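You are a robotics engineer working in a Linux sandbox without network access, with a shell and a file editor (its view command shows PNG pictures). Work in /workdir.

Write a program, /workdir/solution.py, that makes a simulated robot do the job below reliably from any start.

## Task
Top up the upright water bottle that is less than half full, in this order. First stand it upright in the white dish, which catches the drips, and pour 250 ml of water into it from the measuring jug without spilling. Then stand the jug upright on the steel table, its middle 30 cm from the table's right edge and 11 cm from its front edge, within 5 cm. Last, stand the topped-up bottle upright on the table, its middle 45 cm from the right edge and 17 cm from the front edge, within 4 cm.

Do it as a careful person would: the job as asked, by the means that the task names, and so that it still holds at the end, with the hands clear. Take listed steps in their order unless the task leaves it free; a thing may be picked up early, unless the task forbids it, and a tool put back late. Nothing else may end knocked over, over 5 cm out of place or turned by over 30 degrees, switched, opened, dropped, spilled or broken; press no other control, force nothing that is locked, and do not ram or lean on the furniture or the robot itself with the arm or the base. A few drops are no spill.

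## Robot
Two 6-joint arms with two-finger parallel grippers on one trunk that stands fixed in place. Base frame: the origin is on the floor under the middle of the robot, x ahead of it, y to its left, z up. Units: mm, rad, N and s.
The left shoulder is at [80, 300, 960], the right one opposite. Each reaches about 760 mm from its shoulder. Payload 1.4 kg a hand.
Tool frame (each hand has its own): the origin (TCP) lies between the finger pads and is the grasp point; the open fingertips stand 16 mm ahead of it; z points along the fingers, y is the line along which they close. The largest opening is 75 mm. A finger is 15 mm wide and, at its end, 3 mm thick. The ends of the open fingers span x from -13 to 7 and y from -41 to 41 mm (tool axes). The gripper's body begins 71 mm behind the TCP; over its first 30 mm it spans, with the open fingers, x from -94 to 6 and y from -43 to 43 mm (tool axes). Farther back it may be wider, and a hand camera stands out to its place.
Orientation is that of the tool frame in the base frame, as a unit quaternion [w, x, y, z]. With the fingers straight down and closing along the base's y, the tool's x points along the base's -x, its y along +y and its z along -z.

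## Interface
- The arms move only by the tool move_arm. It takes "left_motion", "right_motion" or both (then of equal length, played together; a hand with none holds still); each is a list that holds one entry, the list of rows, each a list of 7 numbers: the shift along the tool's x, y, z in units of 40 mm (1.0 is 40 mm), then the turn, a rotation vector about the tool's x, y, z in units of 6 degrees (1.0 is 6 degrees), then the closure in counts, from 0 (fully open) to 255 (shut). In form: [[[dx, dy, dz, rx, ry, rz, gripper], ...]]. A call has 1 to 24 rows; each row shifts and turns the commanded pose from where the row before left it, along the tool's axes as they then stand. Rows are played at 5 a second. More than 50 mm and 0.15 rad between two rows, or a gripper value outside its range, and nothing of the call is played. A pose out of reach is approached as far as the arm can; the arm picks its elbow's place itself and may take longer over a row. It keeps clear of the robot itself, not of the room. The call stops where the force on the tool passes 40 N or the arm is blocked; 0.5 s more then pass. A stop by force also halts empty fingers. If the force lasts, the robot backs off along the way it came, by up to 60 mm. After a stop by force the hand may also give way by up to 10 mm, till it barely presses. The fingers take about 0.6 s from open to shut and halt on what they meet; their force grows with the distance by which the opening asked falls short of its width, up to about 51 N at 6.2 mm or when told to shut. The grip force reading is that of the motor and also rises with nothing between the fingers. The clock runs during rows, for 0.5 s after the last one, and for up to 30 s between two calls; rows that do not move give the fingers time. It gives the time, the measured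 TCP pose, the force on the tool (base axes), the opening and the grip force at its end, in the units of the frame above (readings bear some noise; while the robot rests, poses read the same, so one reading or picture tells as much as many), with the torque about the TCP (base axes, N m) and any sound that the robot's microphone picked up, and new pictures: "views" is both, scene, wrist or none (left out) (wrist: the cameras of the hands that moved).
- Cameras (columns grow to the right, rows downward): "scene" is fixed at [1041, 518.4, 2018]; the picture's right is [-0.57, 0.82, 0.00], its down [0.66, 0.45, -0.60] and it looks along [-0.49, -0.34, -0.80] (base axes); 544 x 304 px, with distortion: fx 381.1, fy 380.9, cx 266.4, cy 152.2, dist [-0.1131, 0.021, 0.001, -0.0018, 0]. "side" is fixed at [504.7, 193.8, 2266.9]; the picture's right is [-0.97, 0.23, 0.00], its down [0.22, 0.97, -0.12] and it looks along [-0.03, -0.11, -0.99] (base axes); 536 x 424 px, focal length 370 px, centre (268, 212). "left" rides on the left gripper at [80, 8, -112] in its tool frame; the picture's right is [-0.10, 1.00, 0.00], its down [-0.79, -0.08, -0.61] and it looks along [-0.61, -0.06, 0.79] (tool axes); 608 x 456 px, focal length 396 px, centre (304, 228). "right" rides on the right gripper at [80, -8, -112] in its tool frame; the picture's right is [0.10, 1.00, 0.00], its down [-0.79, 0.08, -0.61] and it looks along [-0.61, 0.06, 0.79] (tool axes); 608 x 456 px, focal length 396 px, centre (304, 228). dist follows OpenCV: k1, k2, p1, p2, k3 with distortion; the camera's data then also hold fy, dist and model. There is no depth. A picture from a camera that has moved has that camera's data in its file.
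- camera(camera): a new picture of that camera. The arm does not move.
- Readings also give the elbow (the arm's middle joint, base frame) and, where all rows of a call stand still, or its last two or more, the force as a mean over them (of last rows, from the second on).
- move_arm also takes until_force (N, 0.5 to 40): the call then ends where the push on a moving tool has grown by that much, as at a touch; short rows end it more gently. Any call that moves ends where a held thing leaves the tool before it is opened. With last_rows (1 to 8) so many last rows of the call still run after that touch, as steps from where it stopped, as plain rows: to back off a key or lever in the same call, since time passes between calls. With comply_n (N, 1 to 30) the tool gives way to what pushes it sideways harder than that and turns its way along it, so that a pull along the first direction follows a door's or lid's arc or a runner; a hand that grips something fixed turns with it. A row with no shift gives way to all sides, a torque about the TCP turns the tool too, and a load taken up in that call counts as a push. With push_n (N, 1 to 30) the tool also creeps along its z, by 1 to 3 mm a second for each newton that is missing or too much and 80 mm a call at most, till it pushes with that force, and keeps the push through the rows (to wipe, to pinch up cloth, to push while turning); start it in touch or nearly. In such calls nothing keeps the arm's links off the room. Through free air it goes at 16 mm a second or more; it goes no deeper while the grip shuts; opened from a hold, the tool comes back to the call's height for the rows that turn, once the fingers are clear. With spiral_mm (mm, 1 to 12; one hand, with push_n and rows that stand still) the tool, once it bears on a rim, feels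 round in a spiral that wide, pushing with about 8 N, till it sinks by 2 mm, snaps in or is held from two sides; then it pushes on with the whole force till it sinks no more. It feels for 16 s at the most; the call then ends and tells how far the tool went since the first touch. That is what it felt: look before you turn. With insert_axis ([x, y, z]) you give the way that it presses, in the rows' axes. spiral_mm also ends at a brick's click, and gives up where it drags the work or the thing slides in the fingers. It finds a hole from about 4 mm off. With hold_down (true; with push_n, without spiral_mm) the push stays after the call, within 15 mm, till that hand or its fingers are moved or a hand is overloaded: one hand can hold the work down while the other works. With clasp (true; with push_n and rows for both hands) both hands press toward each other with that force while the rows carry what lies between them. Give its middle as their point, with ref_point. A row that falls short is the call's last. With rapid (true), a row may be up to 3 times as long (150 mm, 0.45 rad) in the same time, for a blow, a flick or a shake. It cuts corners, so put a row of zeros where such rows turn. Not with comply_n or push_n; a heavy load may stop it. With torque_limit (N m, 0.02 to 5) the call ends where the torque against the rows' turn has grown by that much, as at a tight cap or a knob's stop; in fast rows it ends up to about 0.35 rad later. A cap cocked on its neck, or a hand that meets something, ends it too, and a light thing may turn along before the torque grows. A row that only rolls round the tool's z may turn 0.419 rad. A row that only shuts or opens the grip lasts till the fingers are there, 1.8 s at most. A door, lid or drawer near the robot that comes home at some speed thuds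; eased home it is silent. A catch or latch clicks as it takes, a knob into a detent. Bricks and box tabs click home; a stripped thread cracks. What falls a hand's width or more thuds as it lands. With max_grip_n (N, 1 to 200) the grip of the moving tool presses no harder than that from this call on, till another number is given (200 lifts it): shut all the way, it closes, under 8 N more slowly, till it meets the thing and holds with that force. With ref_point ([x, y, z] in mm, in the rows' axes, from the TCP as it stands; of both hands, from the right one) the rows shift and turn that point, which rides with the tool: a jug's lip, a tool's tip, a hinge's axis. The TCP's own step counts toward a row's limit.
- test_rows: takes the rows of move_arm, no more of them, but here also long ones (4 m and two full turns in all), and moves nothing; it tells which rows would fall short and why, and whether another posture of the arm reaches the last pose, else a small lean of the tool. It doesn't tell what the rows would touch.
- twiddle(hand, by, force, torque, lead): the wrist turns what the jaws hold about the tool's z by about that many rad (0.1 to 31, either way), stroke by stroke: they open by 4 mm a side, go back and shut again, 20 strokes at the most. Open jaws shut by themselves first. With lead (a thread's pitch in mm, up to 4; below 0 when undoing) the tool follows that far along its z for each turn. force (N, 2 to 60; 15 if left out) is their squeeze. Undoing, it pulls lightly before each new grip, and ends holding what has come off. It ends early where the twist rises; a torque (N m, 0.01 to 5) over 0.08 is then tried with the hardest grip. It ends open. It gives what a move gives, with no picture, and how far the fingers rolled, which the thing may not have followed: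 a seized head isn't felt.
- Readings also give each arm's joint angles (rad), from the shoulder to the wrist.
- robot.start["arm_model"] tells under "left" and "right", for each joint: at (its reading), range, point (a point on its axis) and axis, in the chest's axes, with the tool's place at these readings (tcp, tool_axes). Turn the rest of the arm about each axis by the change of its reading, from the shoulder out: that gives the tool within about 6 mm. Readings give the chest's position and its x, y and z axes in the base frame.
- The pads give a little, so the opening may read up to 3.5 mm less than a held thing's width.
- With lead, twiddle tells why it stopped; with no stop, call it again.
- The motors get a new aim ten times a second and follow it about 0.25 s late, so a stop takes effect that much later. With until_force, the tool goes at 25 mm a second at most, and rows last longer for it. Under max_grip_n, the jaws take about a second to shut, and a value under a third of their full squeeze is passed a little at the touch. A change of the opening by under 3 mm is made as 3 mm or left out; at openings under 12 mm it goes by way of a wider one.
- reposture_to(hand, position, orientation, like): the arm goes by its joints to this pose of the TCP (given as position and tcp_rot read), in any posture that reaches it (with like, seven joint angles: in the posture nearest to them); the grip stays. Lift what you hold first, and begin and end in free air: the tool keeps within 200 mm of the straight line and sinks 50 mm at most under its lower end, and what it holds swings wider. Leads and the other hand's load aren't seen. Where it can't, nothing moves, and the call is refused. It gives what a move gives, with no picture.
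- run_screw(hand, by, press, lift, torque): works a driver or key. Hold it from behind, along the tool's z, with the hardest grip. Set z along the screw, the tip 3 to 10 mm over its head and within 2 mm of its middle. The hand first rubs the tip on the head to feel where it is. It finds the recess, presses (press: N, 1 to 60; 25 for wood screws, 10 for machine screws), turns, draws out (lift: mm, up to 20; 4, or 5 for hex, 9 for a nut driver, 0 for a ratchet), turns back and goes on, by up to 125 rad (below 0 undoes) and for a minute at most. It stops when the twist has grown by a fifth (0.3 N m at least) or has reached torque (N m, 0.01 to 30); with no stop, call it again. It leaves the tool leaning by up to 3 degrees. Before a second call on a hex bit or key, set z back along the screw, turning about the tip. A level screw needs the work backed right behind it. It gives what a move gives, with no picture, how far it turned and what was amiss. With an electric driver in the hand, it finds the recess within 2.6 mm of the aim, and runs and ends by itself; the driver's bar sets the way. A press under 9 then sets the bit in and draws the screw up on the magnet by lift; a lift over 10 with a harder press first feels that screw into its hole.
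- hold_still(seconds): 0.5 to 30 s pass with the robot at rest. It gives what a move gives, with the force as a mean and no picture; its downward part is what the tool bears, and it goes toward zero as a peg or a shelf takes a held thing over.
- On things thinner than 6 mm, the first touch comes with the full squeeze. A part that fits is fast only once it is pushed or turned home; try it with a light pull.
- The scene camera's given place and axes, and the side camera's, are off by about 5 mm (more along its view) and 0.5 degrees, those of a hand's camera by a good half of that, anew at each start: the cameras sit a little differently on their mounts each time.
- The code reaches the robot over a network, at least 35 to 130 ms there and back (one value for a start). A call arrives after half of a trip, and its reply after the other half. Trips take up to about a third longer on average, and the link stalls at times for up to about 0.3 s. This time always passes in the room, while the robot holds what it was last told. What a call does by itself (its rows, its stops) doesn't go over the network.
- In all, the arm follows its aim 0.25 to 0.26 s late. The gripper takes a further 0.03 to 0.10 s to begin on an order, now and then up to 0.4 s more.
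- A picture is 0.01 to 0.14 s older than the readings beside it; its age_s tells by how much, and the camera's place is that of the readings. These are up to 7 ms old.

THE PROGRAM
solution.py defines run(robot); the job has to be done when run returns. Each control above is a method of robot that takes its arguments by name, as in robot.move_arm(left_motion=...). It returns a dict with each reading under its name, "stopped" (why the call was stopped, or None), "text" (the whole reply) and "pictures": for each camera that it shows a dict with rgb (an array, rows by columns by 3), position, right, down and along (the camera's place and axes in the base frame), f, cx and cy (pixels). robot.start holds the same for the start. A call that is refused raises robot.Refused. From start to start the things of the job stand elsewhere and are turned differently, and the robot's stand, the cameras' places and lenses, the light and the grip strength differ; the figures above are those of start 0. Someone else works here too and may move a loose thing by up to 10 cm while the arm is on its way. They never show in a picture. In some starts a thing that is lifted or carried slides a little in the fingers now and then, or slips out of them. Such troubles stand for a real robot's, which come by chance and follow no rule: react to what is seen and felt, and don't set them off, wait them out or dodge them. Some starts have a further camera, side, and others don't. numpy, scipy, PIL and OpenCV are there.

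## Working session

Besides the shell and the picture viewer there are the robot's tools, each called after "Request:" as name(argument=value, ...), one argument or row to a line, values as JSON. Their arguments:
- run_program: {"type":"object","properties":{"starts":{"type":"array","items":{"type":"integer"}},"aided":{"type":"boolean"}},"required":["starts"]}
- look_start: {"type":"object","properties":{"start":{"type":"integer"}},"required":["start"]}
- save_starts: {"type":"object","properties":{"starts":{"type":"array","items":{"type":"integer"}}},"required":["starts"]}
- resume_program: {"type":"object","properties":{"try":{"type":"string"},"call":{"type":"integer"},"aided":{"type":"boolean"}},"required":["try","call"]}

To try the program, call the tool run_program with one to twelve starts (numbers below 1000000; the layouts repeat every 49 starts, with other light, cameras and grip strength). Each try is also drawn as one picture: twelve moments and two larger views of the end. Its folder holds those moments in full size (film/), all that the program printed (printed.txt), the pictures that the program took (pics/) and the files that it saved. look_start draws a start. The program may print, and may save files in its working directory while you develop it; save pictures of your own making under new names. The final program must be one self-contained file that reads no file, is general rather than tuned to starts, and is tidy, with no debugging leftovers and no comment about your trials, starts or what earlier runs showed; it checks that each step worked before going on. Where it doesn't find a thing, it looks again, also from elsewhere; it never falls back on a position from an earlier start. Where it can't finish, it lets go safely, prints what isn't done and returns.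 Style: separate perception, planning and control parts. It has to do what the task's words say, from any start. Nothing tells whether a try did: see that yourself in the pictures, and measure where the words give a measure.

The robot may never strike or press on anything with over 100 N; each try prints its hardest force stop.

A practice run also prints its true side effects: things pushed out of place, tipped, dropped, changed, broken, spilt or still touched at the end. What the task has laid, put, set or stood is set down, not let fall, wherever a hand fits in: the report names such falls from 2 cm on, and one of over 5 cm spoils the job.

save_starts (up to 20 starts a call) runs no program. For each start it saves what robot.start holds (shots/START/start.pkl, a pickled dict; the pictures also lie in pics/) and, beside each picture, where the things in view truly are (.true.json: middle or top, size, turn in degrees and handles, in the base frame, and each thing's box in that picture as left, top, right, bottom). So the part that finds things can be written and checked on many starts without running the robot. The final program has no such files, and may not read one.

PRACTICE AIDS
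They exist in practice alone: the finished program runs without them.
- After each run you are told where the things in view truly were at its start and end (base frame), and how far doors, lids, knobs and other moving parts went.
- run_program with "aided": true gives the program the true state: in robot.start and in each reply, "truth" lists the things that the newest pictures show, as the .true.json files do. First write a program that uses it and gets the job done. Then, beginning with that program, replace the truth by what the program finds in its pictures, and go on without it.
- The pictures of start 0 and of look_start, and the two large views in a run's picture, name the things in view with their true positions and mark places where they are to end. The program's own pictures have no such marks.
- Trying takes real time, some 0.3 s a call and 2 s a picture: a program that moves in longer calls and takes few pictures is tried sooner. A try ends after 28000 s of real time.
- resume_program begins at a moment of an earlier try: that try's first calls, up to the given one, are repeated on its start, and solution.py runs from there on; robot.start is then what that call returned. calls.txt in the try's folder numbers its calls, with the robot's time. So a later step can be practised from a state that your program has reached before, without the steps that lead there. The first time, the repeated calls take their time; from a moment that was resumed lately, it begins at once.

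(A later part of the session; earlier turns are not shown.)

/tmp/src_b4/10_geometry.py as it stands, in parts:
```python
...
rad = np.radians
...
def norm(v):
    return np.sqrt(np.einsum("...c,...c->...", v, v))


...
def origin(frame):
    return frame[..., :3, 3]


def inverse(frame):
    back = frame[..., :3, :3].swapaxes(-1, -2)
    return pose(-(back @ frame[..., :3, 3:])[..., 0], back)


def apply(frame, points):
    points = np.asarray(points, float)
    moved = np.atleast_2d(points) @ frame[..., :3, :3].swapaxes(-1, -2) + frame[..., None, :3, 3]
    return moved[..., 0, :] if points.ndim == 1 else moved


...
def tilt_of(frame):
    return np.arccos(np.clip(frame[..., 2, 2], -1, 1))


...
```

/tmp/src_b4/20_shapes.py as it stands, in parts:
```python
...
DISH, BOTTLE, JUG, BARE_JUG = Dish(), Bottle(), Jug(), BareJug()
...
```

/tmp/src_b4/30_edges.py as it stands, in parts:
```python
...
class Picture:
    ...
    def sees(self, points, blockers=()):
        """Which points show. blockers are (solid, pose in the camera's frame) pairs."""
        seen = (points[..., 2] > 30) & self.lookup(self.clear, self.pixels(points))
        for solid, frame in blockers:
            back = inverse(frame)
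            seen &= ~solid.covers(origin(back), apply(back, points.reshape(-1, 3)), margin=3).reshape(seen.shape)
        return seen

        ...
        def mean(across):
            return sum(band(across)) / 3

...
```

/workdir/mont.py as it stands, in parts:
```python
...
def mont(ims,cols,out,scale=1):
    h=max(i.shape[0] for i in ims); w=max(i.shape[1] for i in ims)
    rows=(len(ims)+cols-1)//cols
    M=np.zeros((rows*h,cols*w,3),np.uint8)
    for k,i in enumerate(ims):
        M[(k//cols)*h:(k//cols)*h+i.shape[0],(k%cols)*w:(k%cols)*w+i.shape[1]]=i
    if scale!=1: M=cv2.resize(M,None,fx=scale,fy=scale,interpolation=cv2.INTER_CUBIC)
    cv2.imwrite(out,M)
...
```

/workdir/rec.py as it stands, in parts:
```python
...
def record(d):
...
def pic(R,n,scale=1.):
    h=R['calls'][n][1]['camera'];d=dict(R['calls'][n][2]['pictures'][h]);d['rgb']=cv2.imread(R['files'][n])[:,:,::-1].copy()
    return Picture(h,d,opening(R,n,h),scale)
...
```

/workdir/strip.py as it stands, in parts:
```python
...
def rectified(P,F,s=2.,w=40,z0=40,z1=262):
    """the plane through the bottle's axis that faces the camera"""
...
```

```bash
cd /workdir && cat src/55_lookout.py src/70_arm.py
```

```text
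WORK_LOW, WORK_HIGH = np.array([10.0, 70.0, 0.0]), np.array([310.0, 850.0, 0.0])  # from the table's corner


def rating(fit):
    return fit.score * min(fit.share / 0.7, 1) ** 0.5 if fit else -1


class Gauge:
    """Reads the water level in the bottle, whose surface shows lighter than what lies above and below it."""
    LEVELS = np.arange(12.0, 196.0)
    ARC = rad(np.r_[-70:71:5, 120:241:12])  # round the surface, from where it shows uppermost
    CLEAR_STEP = 0.12

    def __init__(self):
        self.first_votes = np.zeros(len(self.LEVELS))
        self.first = self.level = None
        self.edges = self.reference = None

    def _edges(self, frame):
        """For each level, points on the edge of the surface."""
        eye = origin(inverse(frame))
        angles = bearing(eye) + np.pi * (eye[2] > self.LEVELS)[:, None] + self.ARC
        radii = BOTTLE.radius_at(self.LEVELS) - BOTTLE.WALL
        return apply(frame, heading(angles) * radii[:, None, None] + self.LEVELS[:, None, None] * UP)

    def _steps(self, picture, edges):
        """How much lighter it is just inside each level's surface than just outside."""
        lightness = picture.sample(picture.pixels(edges))[..., :2].mean(-1)
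        kernel = np.r_[np.ones(4), 0, -np.ones(4)][:, None] / 4
        return cv2.filter2D(lightness, -1, kernel, borderType=cv2.BORDER_REPLICATE) * np.sign(np.cos(self.ARC))

    def note(self, picture, frame, blockers):
        """Counts one more picture toward the level before pouring, when the bottle is less than half full."""
        if self.first is None:
            edges = self._edges(frame)
            seen = cv2.erode(np.uint8(picture.sees(edges, blockers)), np.ones((9, 1)))
            self.first_votes += np.median((self._steps(picture, edges) * seen)[:, np.abs(self.ARC) < 0.9], 1)
            low = BOTTLE.volume(self.LEVELS) < BOTTLE.volumes[-1] / 2
            self.level = self.LEVELS[np.argmax(self.first_votes * low)]

    def start(self, picture, frame):
        """Takes the picture that later ones from the same place are compared with."""
        self.first = self.level if self.first is None else self.first
        self.edges = self._edges(frame)
        self.reference = self._steps(picture, self.edges)

    def votes(self, picture, levels):
        """How well these levels agree with the picture, up to 1. An edge that was there before counts less."""
        steps = self._steps(picture, self.edges)
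        plain, new = (np.clip(each / self.CLEAR_STEP, -1, 1).mean(1) for each in (steps, steps - self.reference))
        return np.interp(levels, self.LEVELS, 0.4 * plain + 0.6 * new, right=0)

    @property
    def poured(self):
        return 0.0 if self.first is None else BOTTLE.volume(self.level) - BOTTLE.volume(self.first)


class Transfer:
    """Follows the water from the jug to the bottle. What stands above the lip drains off at a known rate,
    so each guess at what the jug held gives a course of the level. The pictures choose among the guesses."""
    GUESSES = np.arange(950.0, 0.0, -2.0)
    CHANGE_COSTS = 0.025 * np.abs(GUESSES - GUESSES[:, None])  # in votes, of going over to another guess
    DRAIN_TIME, FAINT_VOTE = 3.6, 0.1

    def __init__(self, gauge, clock):
        self.gauge, self.clock, self.volume = gauge, clock, BOTTLE.volume(gauge.level)
        self.amounts, self.scores = np.zeros((2, len(self.GUESSES)))
        self.held = self.moved = self.flow = 0.0  # by the best guess
        self.faint_looks = 0  # in a row

    def follow(self, picture, tilt, clock):
        heads = np.maximum(self.GUESSES - self.amounts - JUG.capacity(tilt), 0)
        lasting = np.exp((self.clock - clock) / self.DRAIN_TIME)
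        self.amounts, self.clock = self.amounts + heads * (1 - lasting), clock
        levels = BOTTLE.level(self.volume + self.amounts)
        votes = self.gauge.votes(picture, levels)
        votes = np.where(self.amounts > 0, votes, np.maximum(votes, self.FAINT_VOTE))
        self.scores = (self.scores - self.CHANGE_COSTS).max(1) + votes
        best = np.argmax(self.scores)
        self.held, self.moved, self.gauge.level = self.GUESSES[best], self.amounts[best], levels[best]
        self.flow = heads[best] * lasting / self.DRAIN_TIME
        self.faint_looks = self.faint_looks + 1 if votes[best] < self.FAINT_VOTE else 0


class Lookout:
    """Brings the world up to date with pictures from the hand cameras."""
    FAIR = {"table": 0.26, "dish": 0.28, "bottle": 0.17, "jug": 0.17}  # scores of a fit that is believed
    NEW = {"table": 0.33, "dish": 0.36, "bottle": 0.28, "jug": 0.23}  # ratings of one in a new place
    SURE = {"dish": 0.45, "bottle": 0.34, "jug": 0.3}  # and of one that needs no search for a better
    NUDGE = 130.0  # how far from its place a thing is sought again
    STARTLING = 4.5  # standard deviations

    def __init__(self, robot, world):
        self.robot, self.world, self.gauge = robot, world, Gauge()
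        self.yaw_votes = np.zeros(len(YAWS))

    def picture(self, limb, scale=1.0):
        return Picture(limb.hand, self.robot.camera(camera=limb.hand)["pictures"][limb.hand], limb.opening, scale)

    def find_table(self, limb):
        """Seeks the table's front right corner. Tells whether it was seen."""
        world, picture = self.world, self.picture(limb)
        frame, spread = world.forecast(limb, world.table)
        spread[:2, :2] /= 4
        fit = max((fit_shape(picture, CORNER, frame @ pose(offset), spread, self._blockers(limb, world.table))
                   for offset in lattice((-60, 0, 60), (-60, 0, 60))), key=rating)
        if rating(fit) > self.NEW["table"]:
            world.absorb(limb, world.table, fit)
            world.table.found = True
        return world.table.found

    def look(self, limb, things):
        """Takes a picture and tells which of the things it shows. Known ones go first, for they tell
        where the camera is."""
        picture = self.picture(limb)
        known, new = ([thing for thing in things if thing.found == found] for found in (True, False))
        seen = [thing for thing in known if self.locate(limb, picture, thing)]
        self.track(limb, picture, self.world.table)
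        return seen + [thing for thing in new if self.locate(limb, picture, thing)]

    def glance(self, limb, thing):
        """A look at what lies right before the limb's own fingers."""
        return self.track(limb, self.picture(limb, 0.5), thing)

    def track(self, limb, picture, thing, tries=3, least=0.0):
        """Refines a thing's pose where it is expected. Gives the fit's score, or 0 if it wasn't seen there."""
        fit = self._fit_in_place(limb, picture, thing, thing.shape, tries)
        if not fit or fit.score < max(self.FAIR[thing.name], least) or fit.surprise > self.STARTLING:
            return 0.0
        self.world.absorb(limb, thing, fit)
        return fit.score

    def locate(self, limb, picture, thing):
        """Like track, but also finds a thing that is new, has been moved or has slid in the fingers."""
        world = self.world
        if thing.sure and picture.sees(apply(inverse(limb.camera()) @ thing.pose, thing.shape.skin)).mean() < 0.35:
            return False
        shape = BARE_JUG if thing is world.jug and not thing.holder else thing.shape
        fit = self._fit_in_place(limb, picture, thing, shape, 3) if thing.found else None
        fit = None if fit and fit.share < 0.3 else fit
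        anew = bool(fit) and fit.surprise > self.STARTLING
        if anew or rating(fit) < self.SURE[thing.name]:
            other = self._fit_slid(limb, picture, thing) if thing.holder else self._search(limb, picture, thing, shape)
            if rating(other) > max(rating(fit) + 0.03, self.NEW[thing.name]):
                fit = self._refit(limb, picture, thing, shape, other) if thing.found else None
                anew = rating(fit) < rating(other) - 0.04 or fit.surprise > self.STARTLING
                fit = other if anew else fit
        if rating(fit) < (self.NEW if anew else self.FAIR)[thing.name]:
            return False
        if anew and thing.sure and not thing.holder and apart(origin(limb.camera() @ fit.frame), thing.spot) < 15:
            return True
        if anew:
            self._restart(limb, thing, fit)
        if shape is BARE_JUG:
            self._find_handle(limb, picture, fit)
            fit = self._refit(limb, picture, thing, thing.shape, fit, level=True) or fit
        world.absorb(limb, thing, fit)
        thing.sighted(origin(limb.camera()), anew)
        if thing is world.bottle and thing.sure:
            self.gauge.note(picture, inverse(limb.camera()) @ thing.pose, self._blockers(limb, thing))
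        return True

    def _blockers(self, limb, thing):
        world, back = self.world, inverse(limb.camera())
        opaque = [other for other in (world.dish, world.bottle) if other.found and other is not thing]
        return [(world.other(limb).balls(), back)] + [(other.shape, back @ other.pose) for other in opaque]

    def _fit_in_place(self, limb, picture, thing, shape, tries):
        """With no tries, the contours are only drawn to the nearest edges."""
        frame, spread = self.world.forecast(limb, thing)
        blockers = self._blockers(limb, thing)
        if not tries:
            return refine_fit(picture, shape, frame, spread, np.zeros(6), blockers)
        return fit_shape(picture, shape, frame, spread, blockers, tries)

    def _refit(self, limb, picture, thing, shape, fit, level=False):
        """A fit once more, under the present estimate. A round thing's turn is taken from that."""
        frame, spread = self.world.forecast(limb, thing)
        turn = standing((0, 0, 0), yaw_of(inverse(fit.frame) @ frame) if level or shape.ROUND else 0.0)
        return refine_fit(picture, shape, frame, spread, step_between(frame, fit.frame @ turn),
                          self._blockers(limb, thing))

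    def _fit_slid(self, limb, picture, thing):
        frame, spread = self.world.forecast(limb, thing)
        return fit_shape(picture, thing.shape, frame, spread + thing.slide(3), self._blockers(limb, thing), tries=5)

    def _search(self, limb, picture, thing, shape):
        world, blockers = self.world, self._blockers(limb, thing)
        low, high = world.table.spot + WORK_LOW, world.table.spot + WORK_HIGH
        if thing.found and thing.first_eye is None:
            low, high = np.maximum(low, thing.spot - self.NUDGE), np.minimum(high, thing.spot + self.NUDGE)
        turn = np.degrees(np.sqrt(np.linalg.eigvalsh(world.forecast(limb, world.table)[1][3:, 3:]).max()))
        fits = []
        for frame in scan(picture, shape, inverse(limb.camera()) @ pose(UP * TABLE_HEIGHT), low, high, blockers, 4):
            spread = variances(3, (turn, turn, 0.1))
            spread[:3, :3] += np.outer(*[origin(inverse(frame)) * 0.02] * 2)
            fit = fit_shape(picture, shape, frame, spread, blockers, tries=2)
            if fit and fit.share > 0.55 and tinted_share(picture, shape, fit.frame, blockers) > 0.8:
                fits.append(fit)
        return max(fits, key=rating, default=None)

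    def _restart(self, limb, thing, fit):
        """Lets go of the earlier estimate of a thing's pose."""
        if thing.holder:
            self.world.loosen(thing, thing.slide(3))
            return
        frame = limb.camera() @ fit.frame
        if thing is self.world.jug:
            thing.shape, self.yaw_votes = BARE_JUG, 0 * self.yaw_votes
        self.world.stand(thing, origin(frame), yaw_of(frame), 40)

    def _find_handle(self, limb, picture, fit):
        """Notes how the standing jug is turned, once the pictures of it agree on that."""
        jug = self.world.jug
        if jug.shape is JUG and not jug.sure:
            self.yaw_votes = 0.25 * (np.abs(wrap(YAWS - yaw_of(jug.pose))) < rad(15))
        unturned = fit.frame @ standing((0, 0, 0), -yaw_of(limb.camera() @ fit.frame))
        self.yaw_votes = 0.7 * self.yaw_votes + yaw_votes(picture, unturned, self._blockers(limb, jug))
        yaw = YAWS[np.argmax(self.yaw_votes)]
        lead = self.yaw_votes.max() - self.yaw_votes[np.abs(wrap(YAWS - yaw)) > rad(24)].max()
        if lead > 0.3 and (jug.shape is BARE_JUG or abs(wrap(yaw - yaw_of(jug.pose))) > rad(10)):
            jug.shape = JUG
            self.world.turn(jug, yaw, 5)


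# ======================================================================================
# Control: the motion of one soft arm
# ======================================================================================

Pace = namedtuple("Pace", "shift turn")  # for each row
BRISK, STEADY, GENTLE = Pace(42, 0.13), Pace(18, 0.07), Pace(9, 0.04)
LADEN, STRIDING = Pace(24, 0.07), Pace(90, 0.3)  # for each reposture


class Arm:
    """Leads a limb through wanted postures. Its command runs ahead of them by the sag under the
    load and by a trim that makes up for friction."""
    LARGEST_LEAD = 38.0  # move_arm takes a command far ahead of the tool for a blocked arm

    def __init__(self, robot, world, limb):
        self.robot, self.world, self.limb = robot, world, limb
        self.goal = self.command = limb.posture
        self.trim = np.zeros(6)
        self.closure = 0.0
        self.adrift = False  # after a stop, the robot's own command is not known

    def follow(self, postures, pace, weight=None):
        """Goes through the postures, while the borne weight changes evenly to the given one."""
        limb, chain = self.limb, self.limb.chain
        weights = np.linspace(limb.weight, limb.weight if weight is None else weight, len(postures) + 1)[1:]
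        if weights[-1] < limb.weight:
            trims = self.trim * (weights / limb.weight)[:, None]
        else:
            trims = np.tile(self.trim, (len(postures), 1))
        commands = postures + weights[:, None] * chain.sag(postures, limb.centre) + trims
        commands = np.r_[[self.command], np.clip(commands, chain.low, chain.high - 0.01)]
        leads = norm(origin(chain.forward(commands[1:])[0]) - origin(chain.forward(postures)[0]))
        by_rows = max(leads.max(), self.world.other(limb).lead) < self.LARGEST_LEAD
        if self.adrift:
            self.adrift = False
            self._reposture(self.command)
        self.goal, self.trim, limb.weight, limb.lead = postures[-1], trims[-1], weights[-1], leads[-1]
        if by_rows:
            self._play(self._spaced(commands, pace, ease=True))
        else:
            for command in self._spaced(commands, LADEN if limb.weight else STRIDING, ease=False)[1:]:
                self._reposture(command)

    def move(self, tools, pace, weight=None):
        """Takes the tool on straight lines through these true poses."""
        corners = np.r_[[self.limb.tool(self.goal)], np.reshape(tools, (-1, 4, 4))]
        count = int(norm(np.diff(origin(corners), axis=0)).max() / 20) + 2
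        before, self.limb.weight = self.limb.weight, self.limb.weight if weight is None else weight
        postures, misses = self.limb.solve(line_between(corners[:-1], corners[1:], count).reshape(-1, 4, 4))
        self.limb.weight = before
        if misses.max() > 8 or self.limb.chain.margin(postures).min() < -0.2:
            raise Setback(f"the {self.limb.hand} hand can't get there")
        self.follow(postures, pace, weight)

    def travel(self, postures):
        self.trim = np.zeros(6)
        self.follow(postures, BRISK)

    def miss(self, point=(0, 0, 0)):
        """How far a point of the tool lies off its wanted place."""
        return apply(self.limb.tool(), point) - apply(self.limb.tool(self.goal), point)

    def take_up(self, share):
        """Adds a share of the joints' lag to the trim."""
        self.trim = np.clip(self.trim + share * (self.goal - self.limb.posture), -0.12, 0.12)

    def settle(self, tolerance, point=(0, 0, 0), rounds=3):
        for _ in range(rounds):
            if norm(self.miss(point)) < tolerance:
                return
            self.take_up(0.7)
            self.follow(self.goal[None], STEADY)

    def open(self, width, wait=True):
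        self.closure = 255 * (1 - width / 75)
        if wait:
            self._play(np.array([self.command] * 3))

    def shut(self, force):
        self.closure = 255.0
        self._play(np.array([self.command] * 6), max_grip_n=force)

    def _spaced(self, commands, pace, ease):
        """The way through the commands, cut into steps that keep the pace."""
        def at(places):
            return np.stack([np.interp(places, np.arange(len(commands)), joint) for joint in commands.T], 1)

        places = np.linspace(0, len(commands) - 1, 40 + 4 * len(commands))
        tools = self.limb.chain.forward(at(places))[0]
        steps = step_between(tools[:-1], tools[1:])
        effort = np.r_[0, np.cumsum(np.maximum(norm(steps[:, :3]) / pace.shift, norm(steps[:, 3:]) / pace.turn) + 1e-9)]
        count = int(np.ceil(effort[-1]))
        sizes = np.r_[0.5, np.ones(count - 1), 0.5] if ease and effort[-1] > 0.5 else np.ones(count)
        return at(np.interp(np.r_[0, np.cumsum(sizes)] * effort[-1] / sizes.sum(), effort, places))

    def _play(self, commands, **options):
        tools = self.limb.chain.forward(commands)[0]
        rows = step_between(tools[:-1], tools[1:]) / np.repeat([40, rad(6)], 3)
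        rows = np.c_[rows, np.full(len(rows), self.closure)].tolist()
        for first in range(0, len(rows), 24):
            motion = {self.limb.hand + "_motion": [rows[first:first + 24]]}
            self._done(self.robot.move_arm(**motion, **options), commands[min(first + 24, len(rows))])

    def _reposture(self, command):
        tool = self.limb.chain.forward(command)[0]
        self._done(self.robot.reposture_to(
            hand=self.limb.hand, position=origin(tool).tolist(), like=np.insert(command, 2, 0).tolist(),
            orientation=np.roll(Rotation.from_matrix(tool[:3, :3]).as_quat(), 1).tolist()), command)

    def _done(self, reply, command):
        self.world.read(reply)
        self.command = command
        if reply["stopped"]:
            self.goal = self.command = self.limb.posture
            self.trim, self.limb.lead, self.adrift = np.zeros(6), 0.0, True
            raise Setback(f"the {self.limb.hand} arm stopped: {reply['stopped']}")
```

```bash
cd /workdir && export OMP_NUM_THREADS=1 OPENBLAS_NUM_THREADS=1 && cat rec.py strip.py t57.py | head -90; grep -n "lv\|level" runs/022_start116/log.txt | head -5; sed -n '255,345p' runs/022_start116/log.txt | cut -c1-200
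```

```text
from dev import *
def record(d):
    f=open(f'{d}/rec.pkl','rb');R=dict(start=pickle.load(f),calls={},est={},dir=d)
    while True:
        try:e=pickle.load(f)
        except EOFError:break
        if e[0]=='call':R['calls'][e[1]]=e[2:]
        if e[0]=='est':R['est'][e[1]]=dict(e[3],hand=e[2])
    fs=[f for f in sorted(glob.glob(f'{d}/pics/*.png'),key=lambda f:int(os.path.basename(f).split('_')[0])) if not os.path.basename(f).startswith('000')]
    R['files']=dict(zip([n for n,c in R['calls'].items() if c[0]=='camera'],fs))
    return R
def opening(R,n,h):
    for k in range(n,0,-1):
        r=R['calls'][k][2]
        if h+'_gripper_width' in r:return r[h+'_gripper_width']
    return 75
def pic(R,n,scale=1.):
    h=R['calls'][n][1]['camera'];d=dict(R['calls'][n][2]['pictures'][h]);d['rgb']=cv2.imread(R['files'][n])[:,:,::-1].copy()
    return Picture(h,d,opening(R,n,h),scale)
def truth(R,n):
    return {t['name']:t for t in R['calls'][n][2].get('truth') or []}
def overlay(R,n,s=1,crop=None,marks=True,r=3):
    P=pic(R,n);E=R['est'][n];C=inverse(E['cam']);uvs=[]
    for name,sh in (('bottle',BOTTLE),('dish',DISH),('jug',BARE_JUG if E['bare'] else JUG)):
        if name in E['poses'] and marks:
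            F=C@E['poses'][name];p=apply(F,sh.contours(origin(inverse(F)))[0]);uvs.append(P.pixels(p[p[:,2]>30])[::2])
        else:uvs.append([])
    if 'bottle' in E['poses'] and E['level'] and marks:uvs.append(P.pixels(Gauge()._edges(C@E['poses']['bottle'])[int(E['level']-12)][[0,1,2,26,27,28]]))
    return draw(P,uvs,s,crop,f"{R['dir'][-7:]} {n} {E['hand'][0]} {E['where'].split('<')[1] if '<' in E['where'] else ''} lv{E['level']}",r)
if __name__=='__main__':
    a=sys.argv[1:];d=glob.glob(f'runs/{a[0]}')[0];R=record(d);ns=[]
    for x in a[2:]:
        if '-' in x:
            lo,hi,*st=map(int,x.split('-'));ns+=[n for n in R['est'] if lo<=n<=hi][::st[0] if st else 1]
        elif x.isdigit():ns.append(int(x))
    cols=int(a[1]);mont([overlay(R,n,marks='raw' not in a) for n in ns],cols,'v/a.png',min(1,1824/608/cols))
from rec import *
def rectified(P,F,s=2.,w=40,z0=40,z1=262):
    """the plane through the bottle's axis that faces the camera"""
    eye=origin(inverse(F));side=heading(bearing(eye)+np.pi/2)
    u,z=np.meshgrid(np.arange(-w,w,1/s),np.arange(z1,z0,-1/s))
    pts=u[...,None]*side+z[...,None]*UP
    uv=P.pixels(apply(F,pts.reshape(-1,3))).reshape(*u.shape,2).astype(np.float32)
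    im=cv2.remap(P.rgb[:,:,::-1],uv,None,cv2.INTER_CUBIC)
    def to(p):
        n=heading(bearing(eye));t=(-eye@n)/((p-eye)@n);q=eye+(p-eye)*t[:,None]
        return np.c_[(q@side+w)*s,(z1-q[:,2])*s]
    return im,to
def strip(R,ns,s=2.,levels=None):
    ims=[]
    for k,n in enumerate(ns):
        P=pic(R,n);E=R['est'][n];F=inverse(E['cam'])@E['poses']['bottle'];im,to=rectified(P,F,s)
        lv=E['level'] if levels is None else levels[k]
        for p in to(Gauge()._edges(np.eye(4)@pose(-origin(inverse(F))))[int(lv-12)][[0,28]]+origin(inverse(F))):cv2.circle(im,tuple(np.int32(p)),2,(0,0,255),-1)
        cv2.putText(im,f"{n} {lv:.0f}",(2,im.shape[0]-6),0,.45,(0,255,255),1,cv2.LINE_AA);ims.append(im)
    return ims
def pours(R):
    runs=[]
    for n,E in R['est'].items():
        if E['where'].startswith('_approach'):runs.append([n])
        elif E['where'].startswith('_look'):runs[-1].append(n)
    return runs
if __name__=='__main__':
    a=sys.argv[1:];R=record(glob.glob(f'runs/{a[0]}')[0]);ps=pours(R);print([(p[0],p[-1],R['est'][p[-1]]['level']) for p in ps])
    ns=ps[int(a[1])];ns=ns[:1]+ns[1:][-int(a[2]):]
    mont(strip(R,ns),12,'v/a.png',1)
"the dish at the end"
from rec import *
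ims=[]
for d in sys.argv[1:]:
    R=record('runs/'+d);n=max(R['est']);E=R['est'][n];P=pic(R,n);F=inverse(E['cam'])@E['poses']['dish']
    u,v=np.meshgrid(np.arange(-90,90,.4),np.arange(-90,90,.4));uv=P.pixels(apply(F,np.stack([u,v,4+0*u],-1).reshape(-1,3))).reshape(*u.shape,2).astype(np.float32)
    im=cv2.remap(P.rgb[:,:,::-1],uv,None,cv2.INTER_CUBIC).astype(np.float32);im=np.uint8(np.clip(im*.75+2.5*(im-cv2.GaussianBlur(im,(0,0),4)),0,255))
    cv2.putText(im,d,(2,16),0,.6,(0,0,255),2);ims.append(im)
mont(ims,4,'v/a.png',1)
6:  4    8.4    32s   pic r find_table<find_table<g<attempt  lv0
11:  6   12.1    50s   pic r look<find_things<g<attempt jug?[ 600. -204.  890.] err[ 3.  3. -0.] dyaw-0 lv0
17:  8   17.7    71s   pic r look<find_things<g<attempt dish?[555.   2. 890.] err[3. 4. 0.] bottle?[651. 134. 890.] err[ 4.  5. -0.] jug?[ 599. -204.  890.] err[ 2.  3. -0.] dyaw-0 lv0
23: 10   23.7    94s   pic l look<find_things<g<attempt dish[557.  -1. 890.] err[ 5.  1. -0.] bottle[654. 131. 890.] err[7. 2. 0.] jug[ 602. -206.  890.] err[ 5.  1. -0.] dyaw-0 lv71
27: 12   28.1   112s   pic l look<find_things<g<attempt dish[556.  -2. 890.] err[4. 0. 0.] bottle[652. 130. 890.] err[6. 1. 0.] jug[ 601. -206.  890.] err[ 4.  0. -0.] dyaw-1 lv71
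139  152.6  1973s   r rep move<lead<_aim<_stream miss[ 0. -0.  0.] dq[-0.   0.2 -0.4  0.4  0.  -0.1] w9.7 g54.1 F[-0. -2. -6.] W7.3 lead71 
140  153.5  1980s      fit bottle 0.29 sh0.79 su1.5
140  153.5  1980s      fit jug 0.32 sh0.75 su0.5
140  153.5  1980s    POUR tilt 49.3/49.4 dry 0 water 494 poured 4 flow 3.8 lip [-3.6 -0.2  7.9]
140  153.5  1980s   pic l _look<look<_stream<g dish[559.  -3. 890.] err[ 8. -2.  0.] bottle?[547.  11. 895.] err[ 5. -3.  1.] jug*[ 597. -138. 1094.] err[ 11.  -9. -12.] dyaw-1 tilt49/50 lv74
141  153.5  2008s   r rep move<lead<_aim<_stream miss[-0. -1.  1.] dq[-0.1  0.  -0.4  0.4 -0.   0. ] w9.7 g54.1 F[ -4.  -2. -10.] W7.3 lead70 
142  154.4  2014s      fit bottle 0.25 sh0.79 su1.2
142  154.4  2014s      fit jug 0.35 sh0.75 su0.6
142  154.4  2014s    POUR tilt 50.2/50.1 dry 0 water 488 poured 9 flow 6.0 lip [-3.5  0.4  8.2]
142  154.4  2014s   pic l _look<look<_stream<g dish[559.  -3. 890.] err[ 8. -2.  0.] bottle?[547.  11. 895.] err[ 5. -3.  1.] jug*[ 597. -138. 1096.] err[ 11.  -9. -12.] dyaw-0 tilt50/51 lv76
143  154.4  2045s   r rep move<lead<_aim<_stream miss[-1.  0.  1.] dq[ 0.1 -0.1 -0.   0.   0.1 -0. ] w9.7 g53.7 F[-4. -3. -8.] W7.2 lead69 
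144  155.3  2050s      fit bottle 0.27 sh0.79 su1.2
144  155.3  2050s      fit jug 0.35 sh0.74 su0.5
144  155.3  2050s    POUR tilt 51.0/51.0 dry 0 water 494 poured 21 flow 9.6 lip [-3.   0.4  7.9]
144  155.3  2050s   pic l _look<look<_stream<g dish[559.  -3. 890.] err[ 8. -2.  0.] bottle?[547.  11. 895.] err[ 5. -3.  1.] jug*[ 597. -138. 1099.] err[ 11.  -8. -12.] dyaw-0 tilt51/52 lv80
145  155.3  2078s   r rep move<lead<_aim<_stream miss[-1. -1.  1.] dq[-0.  -0.2  0.2 -0.2  0.1 -0. ] w9.7 g54.3 F[ -5.  -4. -10.] W7.1 lead67 
146  156.2  2084s      fit bottle 0.27 sh0.79 su1.0
146  156.2  2084s      fit jug 0.35 sh0.75 su0.4
146  156.2  2084s    POUR tilt 51.8/51.7 dry 0 water 494 poured 33 flow 11.6 lip [-3.8  0.2  7.6]
146  156.2  2084s   pic l _look<look<_stream<g dish[559.  -3. 890.] err[ 8. -2.  0.] bottle?[547.  11. 895.] err[ 5. -3.  1.] jug*[ 597. -139. 1100.] err[ 11.  -9. -13.] dyaw-1 tilt52/52 lv84
147  156.2  2114s   r rep move<lead<_aim<_stream miss[-1. -1.  1.] dq[-0.  -0.2  0.2 -0.2  0.1 -0.2] w9.7 g53.9 F[-4. -2. -8.] W7.0 lead65 
148  157.2  2120s      fit bottle 0.27 sh0.79 su1.1
148  157.2  2120s      fit jug 0.32 sh0.75 su0.8
148  157.2  2120s    POUR tilt 52.6/52.6 dry 0 water 500 poured 52 flow 13.2 lip [-4.1  0.1  7.7]
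148  157.2  2120s   pic l _look<look<_stream<g dish[559.  -3. 890.] err[ 8. -2.  0.] bottle?[547.  11. 895.] err[ 5. -3.  1.] jug*[ 598. -140. 1103.] err[ 11.  -9. -12.] dyaw-1 tilt53/53 lv90
149  157.2  2155s   r rep move<lead<_aim<_stream miss[-1. -0.  1.] dq[ 0.1 -0.2  0.2 -0.2  0.2  0. ] w9.7 g53.7 F[ -6.  -4. -10.] W6.8 lead62 
150  158.1  2163s      fit bottle 0.26 sh0.79 su1.1
150  158.1  2163s      fit jug 0.34 sh0.75 su0.7
150  158.1  2163s    POUR tilt 53.4/53.3 dry 0 water 500 poured 67 flow 14.4 lip [-3.3  0.3  7.8]
150  158.1  2163s   pic l _look<look<_stream<g dish[559.  -3. 890.] err[ 8. -2.  0.] bottle?[547.  11. 895.] err[ 5. -3.  1.] jug*[ 597. -140. 1105.] err[ 11.  -9. -13.] dyaw-1 tilt53/54 lv95
151  158.1  2219s   r rep move<lead<_aim<_stream miss[ 1. -1.  1.] dq[-0.1  0.1 -0.2  0.  -0.2  0.1] w9.7 g53.7 F[-4. -3. -8.] W6.6 lead60 
152  159.0  2231s      fit bottle 0.25 sh0.79 su0.7
152  159.0  2231s      fit jug 0.33 sh0.75 su0.5
152  159.0  2231s    POUR tilt 54.2/54.0 dry 0 water 494 poured 77 flow 15.1 lip [-3.8 -0.6  7.5]
152  159.0  2231s   pic l _look<look<_stream<g dish[559.  -3. 890.] err[ 8. -2.  0.] bottle?[547.  11. 895.] err[ 5. -3.  1.] jug*[ 598. -140. 1107.] err[ 11. -10. -13.] dyaw-0 tilt54/55 lv99
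153  159.0  2289s   r rep move<lead<_aim<_stream miss[ 0. -0.  2.] dq[-0.1  0.1 -0.5  0.1 -0.1 -0.1] w9.7 g54.0 F[ 1. -0. -6.] W6.5 lead58 
154  159.9  2304s      fit bottle 0.32 sh0.80 su1.2
154  159.9  2304s      fit jug 0.31 sh0.76 su1.7
154  159.9  2304s    POUR tilt 55.0/55.0 dry 0 water 514 poured 111 flow 16.4 lip [-3.3 -0.9  7.8]
154  159.9  2304s   pic l _look<look<_stream<g dish[559.  -3. 890.] err[ 8. -2.  0.] bottle?[547.  11. 895.] err[ 5. -2.  1.] jug*[ 599. -140. 1110.] err[ 11. -10. -14.] dyaw-1 tilt55/56 lv111
155  159.9  2378s   r rep move<lead<_aim<_stream miss[-0. -0.  3.] dq[ 0.  -0.  -0.2 -0.3  0.1 -0.2] w9.7 g54.1 F[-1. -1. -7.] W6.2 lead54 
156  160.8  2393s      fit bottle 0.31 sh0.80 su1.2
156  160.8  2393s      fit jug 0.28 sh0.75 su1.6
156  160.8  2393s    POUR tilt 55.9/55.9 dry 0 water 514 poured 129 flow 16.9 lip [-3.4 -0.7  7.7]
156  160.8  2393s   pic l _look<look<_stream<g dish[559.  -3. 890.] err[ 8. -2.  0.] bottle?[547.  11. 895.] err[ 5. -2.  1.] jug*[ 598. -140. 1112.] err[ 10. -10. -14.] dyaw0 tilt56/57 lv118
157  160.8  2449s   r rep move<lead<_aim<_stream miss[ 1. -1.  1.] dq[-0.1 -0.   0.2 -0.4  0.1 -0. ] w9.7 g54.0 F[-6. -5. -9.] W6.0 lead51 
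158  161.8  2462s      fit bottle 0.28 sh0.80 su0.9
158  161.8  2462s      fit jug 0.30 sh0.75 su0.7
158  161.8  2462s    POUR tilt 56.7/56.7 dry 0 water 524 poured 157 flow 16.9 lip [-4.8 -1.3  6.4]
158  161.8  2462s   pic l _look<look<_stream<g dish[559.  -3. 890.] err[ 8. -2.  0.] bottle?[547.  11. 895.] err[ 5. -1.  1.] jug*[ 599. -142. 1113.] err[ 11. -10. -14.] dyaw0 tilt57/57 lv131
159  161.8  2510s   r rep move<lead<_aim<_stream miss[-1. -0.  2.] dq[ 0.1 -0.1 -0.1 -0.2  0.3 -0.2] w9.7 g54.5 F[ 2. -1. -3.] W5.8 lead48 
160  162.7  2520s      fit bottle 0.26 sh0.80 su0.9
160  162.7  2520s      fit jug 0.28 sh0.74 su1.1
160  162.7  2520s    POUR tilt 57.6/57.7 dry 0 water 524 poured 175 flow 17.3 lip [-3.  -0.4  7.2]
160  162.7  2520s   pic l _look<look<_stream<g dish[559.  -3. 890.] err[ 8. -2.  0.] bottle?[547.  11. 895.] err[ 5. -1.  1.] jug*[ 598. -141. 1117.] err[ 11. -10. -15.] dyaw0 tilt58/58 lv140
161  162.7  2565s   r rep move<lead<_aim<_stream miss[-0. -0. -0.] dq[ 0.  -0.1  0.3 -0.3  0.1  0.1] w9.7 g54.0 F[-3. -3. -8.] W5.6 lead46 
162  163.6  2580s      fit bottle 0.25 sh0.79 su0.8
162  163.6  2580s      fit jug 0.28 sh0.72 su1.3
162  163.6  2580s    POUR tilt 58.5/58.4 dry 0 water 524 poured 193 flow 17.6 lip [-3.  -0.4  6. ]
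162  163.6  2580s   pic l _look<look<_stream<g dish[559.  -3. 890.] err[ 8. -2.  0.] bottle?[547.  11. 895.] err[ 5. -1.  1.] jug*[ 598. -141. 1117.] err[ 11. -10. -16.] dyaw0 tilt58/59 lv149
163  163.6  2630s   r rep move<lead<_aim<_stream miss[-0. -0.  1.] dq[-0.  -0.1  0.  -0.1 -0.   0. ] w9.7 g54.1 F[-5. -4. -8.] W5.4 lead44 
164  164.6  2641s      fit bottle 0.24 sh0.79 su0.8
164  164.6  2641s      fit jug 0.27 sh0.72 su0.7
164  164.6  2641s    POUR tilt 59.4/59.2 dry 0 water 518 poured 207 flow 17.0 lip [-2.9 -0.3  6.6]
164  164.6  2641s   pic l _look<look<_stream<g dish[559.  -3. 890.] err[ 8. -2.  0.] bottle?[547.  11. 895.] err[ 5. -1.  1.] jug*[ 598. -141. 1120.] err[ 12. -10. -15.] dyaw0 tilt59/60 lv155
165  164.6  2692s   r rep move<lead<_aim<_stream miss[-0.  0.  1.] dq[-0.  -0.2  0.2 -0.3 -0.1  0. ] w9.7 g54.4 F[-2. -2. -5.] W5.3 lead42 
166  165.5  2702s      fit bottle 0.23 sh0.79 su0.7
166  165.5  2702s      fit jug 0.29 sh0.73 su0.8
166  165.5  2702s    POUR tilt 59.7/59.5 dry 0 water 518 poured 222 flow 14.5 lip [-2.6 -0.2  6.5]
166  165.5  2702s   pic l _look<look<_stream<g dish[559.  -3. 890.] err[ 8. -2.  0.] bottle?[547.  11. 895.] err[ 5. -1.  1.] jug*[ 598. -141. 1121.] err[ 11. -11. -15.] dyaw0 tilt59/60 lv160
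167  165.5  2742s   r rep move<lead<_aim<_stream miss[-0.  0.  1.] dq[-0.  -0.1 -0.1  0.  -0.2  0.1] w9.7 g53.9 F[-5. -4. -8.] W5.1 lead40 
168  166.4  2752s      fit bottle 0.23 sh0.79 su0.7
168  166.4  2752s      fit jug 0.29 sh0.73 su1.0
168  166.4  2752s    POUR tilt 59.7/59.5 dry 0 water 520 poured 235 flow 11.3 lip [-2.6  0.2  6.6]
168  166.4  2752s   pic l _look<look<_stream<g dish[559.  -3. 890.] err[ 8. -2.  0.] bottle?[547.  11. 895.] err[ 4. -1.  1.] jug*[ 598. -141. 1121.] err[ 11. -10. -15.] dyaw-0 tilt60/60 lv165
169  166.4  2797s   r rep move<lead<_aim<_stream miss[-0. -0.  1.] dq[-0.  -0.1 -0.  -0.  -0.1  0.1] w9.7 g53.8 F[-6. -4. -7.] W5.0 lead39 
170  167.3  2807s      fit bottle 0.24 sh0.79 su0.7
170  167.3  2807s      fit jug 0.29 sh0.72 su0.7
170  167.3  2807s    POUR tilt 59.7/59.5 dry 0 water 518 poured 242 flow 8.8 lip [-2.9 -0.   6.6]
170  167.3  2807s   pic l _look<look<_stream<g dish[559.  -3. 890.] err[ 8. -2.  0.] bottle?[547.  11. 895.] err[ 4. -1.  1.] jug*[ 598. -141. 1121.] err[ 12. -11. -16.] dyaw-1 tilt60/60 lv168
170  167.3  2807s _PAUSE
171  167.3  2848s   r rep move<lead<_aim<_pause miss[-2. 10.  9.] dq[ 1.8  1.  -1.6 -0.7  2.3 -4.3] w9.7 g54.1 F[-7. -3. -9.] W4.9 lead39 
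172  168.2  2875s   r rep move<lead<_aim<_pause miss[2. 5. 2.] dq[ 0.5  0.9 -0.9 -0.6  0.2 -0.5] w9.7 g53.8 F[5. 4. 2.] W4.9 lead39 
173  169.0  2905s   r rep move<lead<_aim<_pause miss[ 2.  3. -1.] dq[ 0.2  0.6 -0.4 -0.6  0.2  0. ] w9.7 g54.3 F[ 2.  2. -2.] W4.9 lead38 
174  169.8  2913s      fit bottle 0.24 sh0.79 su0.7
174  169.8  2914s      fit jug 0.35 sh0.77 su0.8
174  169.8  2914s    POUR tilt 52.7/52.5 dry 0 water 518 poured 242 flow 0.0 lip [-4.4 -4.5  9.3]
174  169.8  2914s   pic l _look<look<_pause<g dish[559.  -3. 890.] err[ 8. -2.  0.] bottle?[546.  11. 895.] err[ 4. -1.  1.] jug*[ 602. -138. 1104.] err[ 12. -10. -14.] dyaw-1 tilt52/53 lv168
175  169.8  2942s   r rep move<lead<_aim<_pause miss[ 2.  3. -0.] dq[ 0.2  0.6 -0.4 -0.6  0.1  0.1] w9.7 g53.8 F[6. 3. 1.] W4.9 lead39 
176  170.7  2950s      fit bottle 0.26 sh0.79 su0.7
176  170.7  2950s      fit jug 0.35 sh0.77 su0.5
```

```bash
cd /workdir && export OMP_NUM_THREADS=1 OPENBLAS_NUM_THREADS=1 && for d in runs/021_* runs/022_*; do echo $d $(grep "POUR tilt" $d/log.txt | tail -1 | cut -c20-100) "| first flow:" $(grep "POUR tilt" $d/log.txt | awk '{for(i=1;i<=NF;i++)if($i=="poured"&&$(i+1)>5){print $6;exit}}'); done
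cat > t64.py <<'E'
"jug strips before and after"
from rec import *
from strip import rectified
ims=[]
for d in sys.argv[1:]:
    R=record('runs/'+d);a=[];b=[]
    for n,E in R['est'].items():
        if 'jug' in E['poses'] and not E['bare'] and tilt_of(E['poses']['jug'])<rad(1.0) and abs(origin(E['poses']['jug'])[2]-890)<2:
            F=inverse(E['cam'])@E['poses']['jug'];P=pic(R,n);eye=origin(inverse(F))
            if P.sees(apply(F,JUG.skin)).mean()<.8 or norm(eye[:2])>480:continue
            (a if (E['level'] or 0)<90 else b).append((np.degrees(np.arctan2(eye[2]-70,norm(eye[:2]))),n,P,F))
    for L in (a,b):
        for el,n,P,F in sorted(L,key=lambda x:x[0])[:3]:
            im,to=rectified(P,F,2.,75,-30,190);im=im.astype(np.float32);im=np.uint8(np.clip(im*.85+2*(im-cv2.GaussianBlur(im,(0,0),4)),0,255))
            cv2.putText(im,f"{d[-3:]} {n} el{el:.0f}",(2,16),0,.5,(0,0,255),1,cv2.LINE_AA);ims.append(im)
mont(ims,6,'v/a.png',1)
E
timeout 300 python3 t64.py 022_start116 022_start118
```

```text
runs/021_start49 POUR tilt 51.7/51.5 dry 0 water 550 poured 251 flow 0.0 lip [-2.8 -5.2 8.5] | first flow: 29.3/29.1
runs/021_start51 POUR tilt 51.7/51.5 dry 0 water 546 poured 250 flow 0.0 lip [-2.2 -1.6 8.7] | first flow: 29.3/29.1
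runs/021_start52 POUR tilt 51.7/51.4 dry 0 water 544 poured 252 flow 0.0 lip [-0.6 -5. 4.8] | first flow: 28.0/28.2
runs/021_start53 POUR tilt 51.6/51.4 dry 0 water 548 poured 252 flow 0.0 lip [-2.7 -3.3 9.9] | first flow: 29.3/28.8
runs/021_start56 POUR tilt 52.1/51.9 dry 0 water 534 poured 247 flow 0.0 lip [-1.7 -4.3 9.3] | first flow: 28.0/28.5
runs/021_start57 POUR tilt 51.9/51.7 dry 0 water 548 poured 257 flow 0.0 lip [-1.9 -5.9 8.8] | first flow: 29.3/28.9
runs/021_start59 POUR tilt 52.1/52.1 dry 0 water 532 poured 251 flow 0.0 lip [-0.8 -3.9 8.5] | first flow: 29.3/28.8
runs/021_start61 POUR tilt 52.1/52.0 dry 0 water 540 poured 249 flow 0.0 lip [-1.3 -5.3 6.6] | first flow: 29.3/28.9
runs/022_start111 POUR tilt 52.0/52.0 dry 0 water 540 poured 251 flow 0.0 lip [-5.1 -3.7 7.9] | first flow: 33.1/33.3
runs/022_start113 POUR tilt 51.5/51.5 dry 0 water 550 poured 245 flow 0.0 lip [-6.4 -2.2 6.7] | first flow: 43.0/42.8
runs/022_start114 POUR tilt 51.8/51.8 dry 0 water 544 poured 242 flow 0.0 lip [-4.6 -2.8 5.4] | first flow: 28.0/28.3
runs/022_start115 POUR tilt 51.4/51.3 dry 0 water 548 poured 249 flow 0.0 lip [-6.2 -3.4 7.8] | first flow: 28.0/28.2
runs/022_start116 POUR tilt 52.7/52.5 dry 0 water 520 poured 244 flow 0.0 lip [-4.4 -3.7 9.5] | first flow: 50.2/50.1
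runs/022_start118 POUR tilt 51.9/51.8 dry 0 water 544 poured 255 flow 0.0 lip [-3.6 -4.2 9.5] | first flow: 29.3/28.9
runs/022_start120 POUR tilt 52.0/52.1 dry 0 water 540 poured 249 flow 0.0 lip [-5.5 -3.4 7.5] | first flow: 28.0/28.4
runs/022_start124 POUR tilt 52.1/52.0 dry 0 water 538 poured 246 flow 0.0 lip [-5.6 -3.5 8. ] | first flow: 29.3/28.8
```

View /workdir/v/a.png

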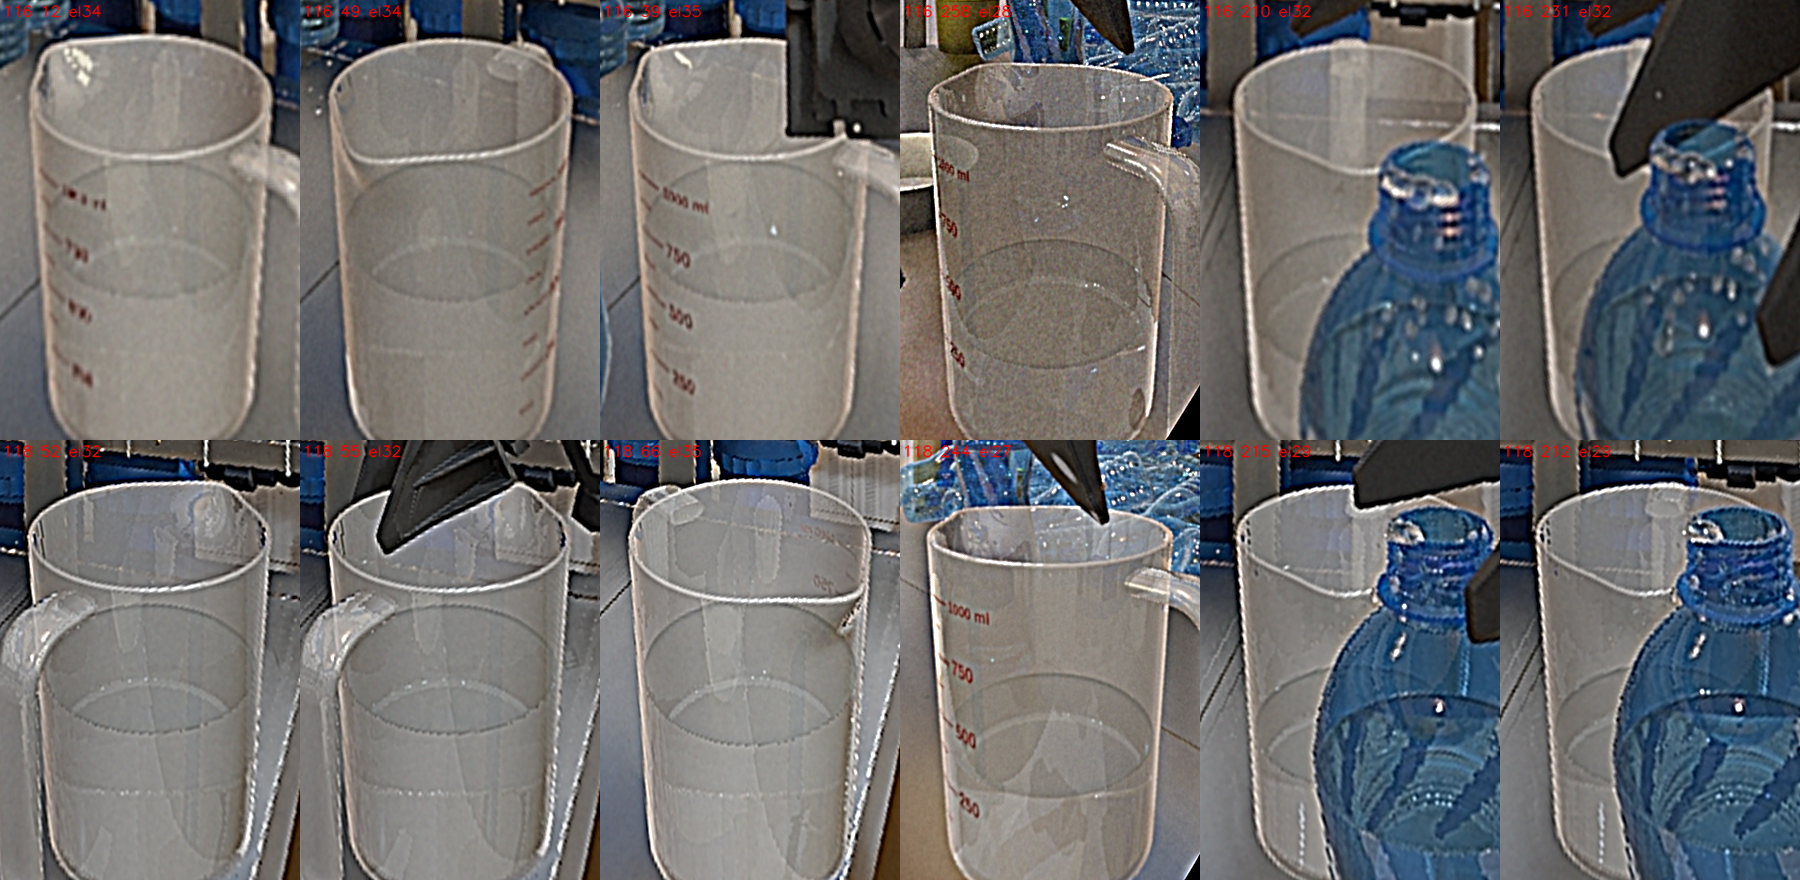

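```bash
cd /workdir && export OMP_NUM_THREADS=1 OPENBLAS_NUM_THREADS=1 && timeout 300 python3 strip.py 022_start116 0 35; grep "POUR tilt" runs/022_start116/log.txt | cut -c1-120
```

```text
[(95, 176, np.float64(168.46379419987807))]
 97  131.8  1024s    POUR tilt 28.0/28.4 dry 0 water 950 poured 0 flow 25.9 lip [-18.7 -13.    0.1]
 99  133.8  1062s    POUR tilt 28.0/28.4 dry 0 water 856 poured 0 flow 0.0 lip [-4.1 -3.6  9.2]
101  134.7  1076s    POUR tilt 29.3/28.8 dry 0 water 836 poured 0 flow 0.0 lip [-5.7 -2.8 12.2]
103  135.6  1089s    POUR tilt 30.6/30.2 dry 0 water 818 poured 0 flow 0.0 lip [-3.9 -1.3 12.4]
105  136.5  1111s    POUR tilt 31.9/31.5 dry 0 water 798 poured 0 flow 0.0 lip [-3.   0.6  9.2]
108  137.3  1145s    POUR tilt 33.1/33.2 dry 0 water 780 poured 0 flow 0.0 lip [-3.6  1.1  6.8]
110  139.7  1218s    POUR tilt 34.3/34.4 dry 0 water 760 poured 0 flow 0.0 lip [-3.5  1.4 13.7]
112  140.6  1262s    POUR tilt 35.5/35.3 dry 0 water 742 poured 0 flow 0.0 lip [-3.2  0.9 15.1]
114  141.5  1314s    POUR tilt 36.6/36.5 dry 0 water 722 poured 0 flow 0.0 lip [-3.   1.7 13.5]
116  142.4  1368s    POUR tilt 37.8/37.8 dry 0 water 704 poured 0 flow 0.0 lip [-2.2  2.  15.6]
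118  143.3  1414s    POUR tilt 38.9/38.7 dry 0 water 684 poured 0 flow 0.0 lip [-2.4  1.4 15.3]
120  144.2  1456s    POUR tilt 39.9/40.0 dry 0 water 666 poured 0 flow 0.0 lip [-3.9  0.3 12.5]
122  145.2  1501s    POUR tilt 41.0/40.8 dry 0 water 646 poured 0 flow 0.0 lip [-3.6 -0.7 12.3]
124  146.1  1551s    POUR tilt 42.0/41.7 dry 0 water 628 poured 0 flow 0.0 lip [-3.7 -0.8 11.1]
126  147.0  1602s    POUR tilt 43.0/43.0 dry 0 water 608 poured 0 flow 0.0 lip [-3.3 -1.2 11.4]
128  147.9  1659s    POUR tilt 44.0/43.8 dry 0 water 590 poured 0 flow 0.0 lip [-2.5 -1.  10.5]
130  148.8  1705s    POUR tilt 44.9/45.1 dry 0 water 570 poured 0 flow 0.0 lip [-4.5 -1.6  9.7]
132  149.7  1755s    POUR tilt 45.9/45.8 dry 0 water 552 poured 0 flow 0.0 lip [-3.3 -1.2  8.5]
134  150.7  1812s    POUR tilt 46.8/46.7 dry 0 water 532 poured 0 flow 0.0 lip [-2.6 -0.5  8.7]
136  151.7  1883s    POUR tilt 47.7/47.4 dry 0 water 514 poured 0 flow 0.0 lip [-3.9 -0.3  7.6]
138  152.6  1940s    POUR tilt 48.5/48.7 dry 0 water 494 poured 0 flow 0.0 lip [-2.6  0.6  7.7]
140  153.5  1980s    POUR tilt 49.3/49.4 dry 0 water 494 poured 4 flow 3.8 lip [-3.6 -0.2  7.9]
142  154.4  2014s    POUR tilt 50.2/50.1 dry 0 water 488 poured 9 flow 6.0 lip [-3.5  0.4  8.2]
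144  155.3  2050s    POUR tilt 51.0/51.0 dry 0 water 494 poured 21 flow 9.6 lip [-3.   0.4  7.9]
146  156.2  2084s    POUR tilt 51.8/51.7 dry 0 water 494 poured 33 flow 11.6 lip [-3.8  0.2  7.6]
148  157.2  2120s    POUR tilt 52.6/52.6 dry 0 water 500 poured 52 flow 13.2 lip [-4.1  0.1  7.7]
150  158.1  2163s    POUR tilt 53.4/53.3 dry 0 water 500 poured 67 flow 14.4 lip [-3.3  0.3  7.8]
152  159.0  2231s    POUR tilt 54.2/54.0 dry 0 water 494 poured 77 flow 15.1 lip [-3.8 -0.6  7.5]
154  159.9  2304s    POUR tilt 55.0/55.0 dry 0 water 514 poured 111 flow 16.4 lip [-3.3 -0.9  7.8]
156  160.8  2393s    POUR tilt 55.9/55.9 dry 0 water 514 poured 129 flow 16.9 lip [-3.4 -0.7  7.7]
158  161.8  2462s    POUR tilt 56.7/56.7 dry 0 water 524 poured 157 flow 16.9 lip [-4.8 -1.3  6.4]
160  162.7  2520s    POUR tilt 57.6/57.7 dry 0 water 524 poured 175 flow 17.3 lip [-3.  -0.4  7.2]
162  163.6  2580s    POUR tilt 58.5/58.4 dry 0 water 524 poured 193 flow 17.6 lip [-3.  -0.4  6. ]
164  164.6  2641s    POUR tilt 59.4/59.2 dry 0 water 518 poured 207 flow 17.0 lip [-2.9 -0.3  6.6]
166  165.5  2702s    POUR tilt 59.7/59.5 dry 0 water 518 poured 222 flow 14.5 lip [-2.6 -0.2  6.5]
168  166.4  2752s    POUR tilt 59.7/59.5 dry 0 water 520 poured 235 flow 11.3 lip [-2.6  0.2  6.6]
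170  167.3  2807s    POUR tilt 59.7/59.5 dry 0 water 518 poured 242 flow 8.8 lip [-2.9 -0.   6.6]
174  169.8  2914s    POUR tilt 52.7/52.5 dry 0 water 518 poured 242 flow 0.0 lip [-4.4 -4.5  9.3]
176  170.7  2950s    POUR tilt 52.7/52.5 dry 0 water 520 poured 244 flow 0.0 lip [-4.4 -3.7  9.5]
```

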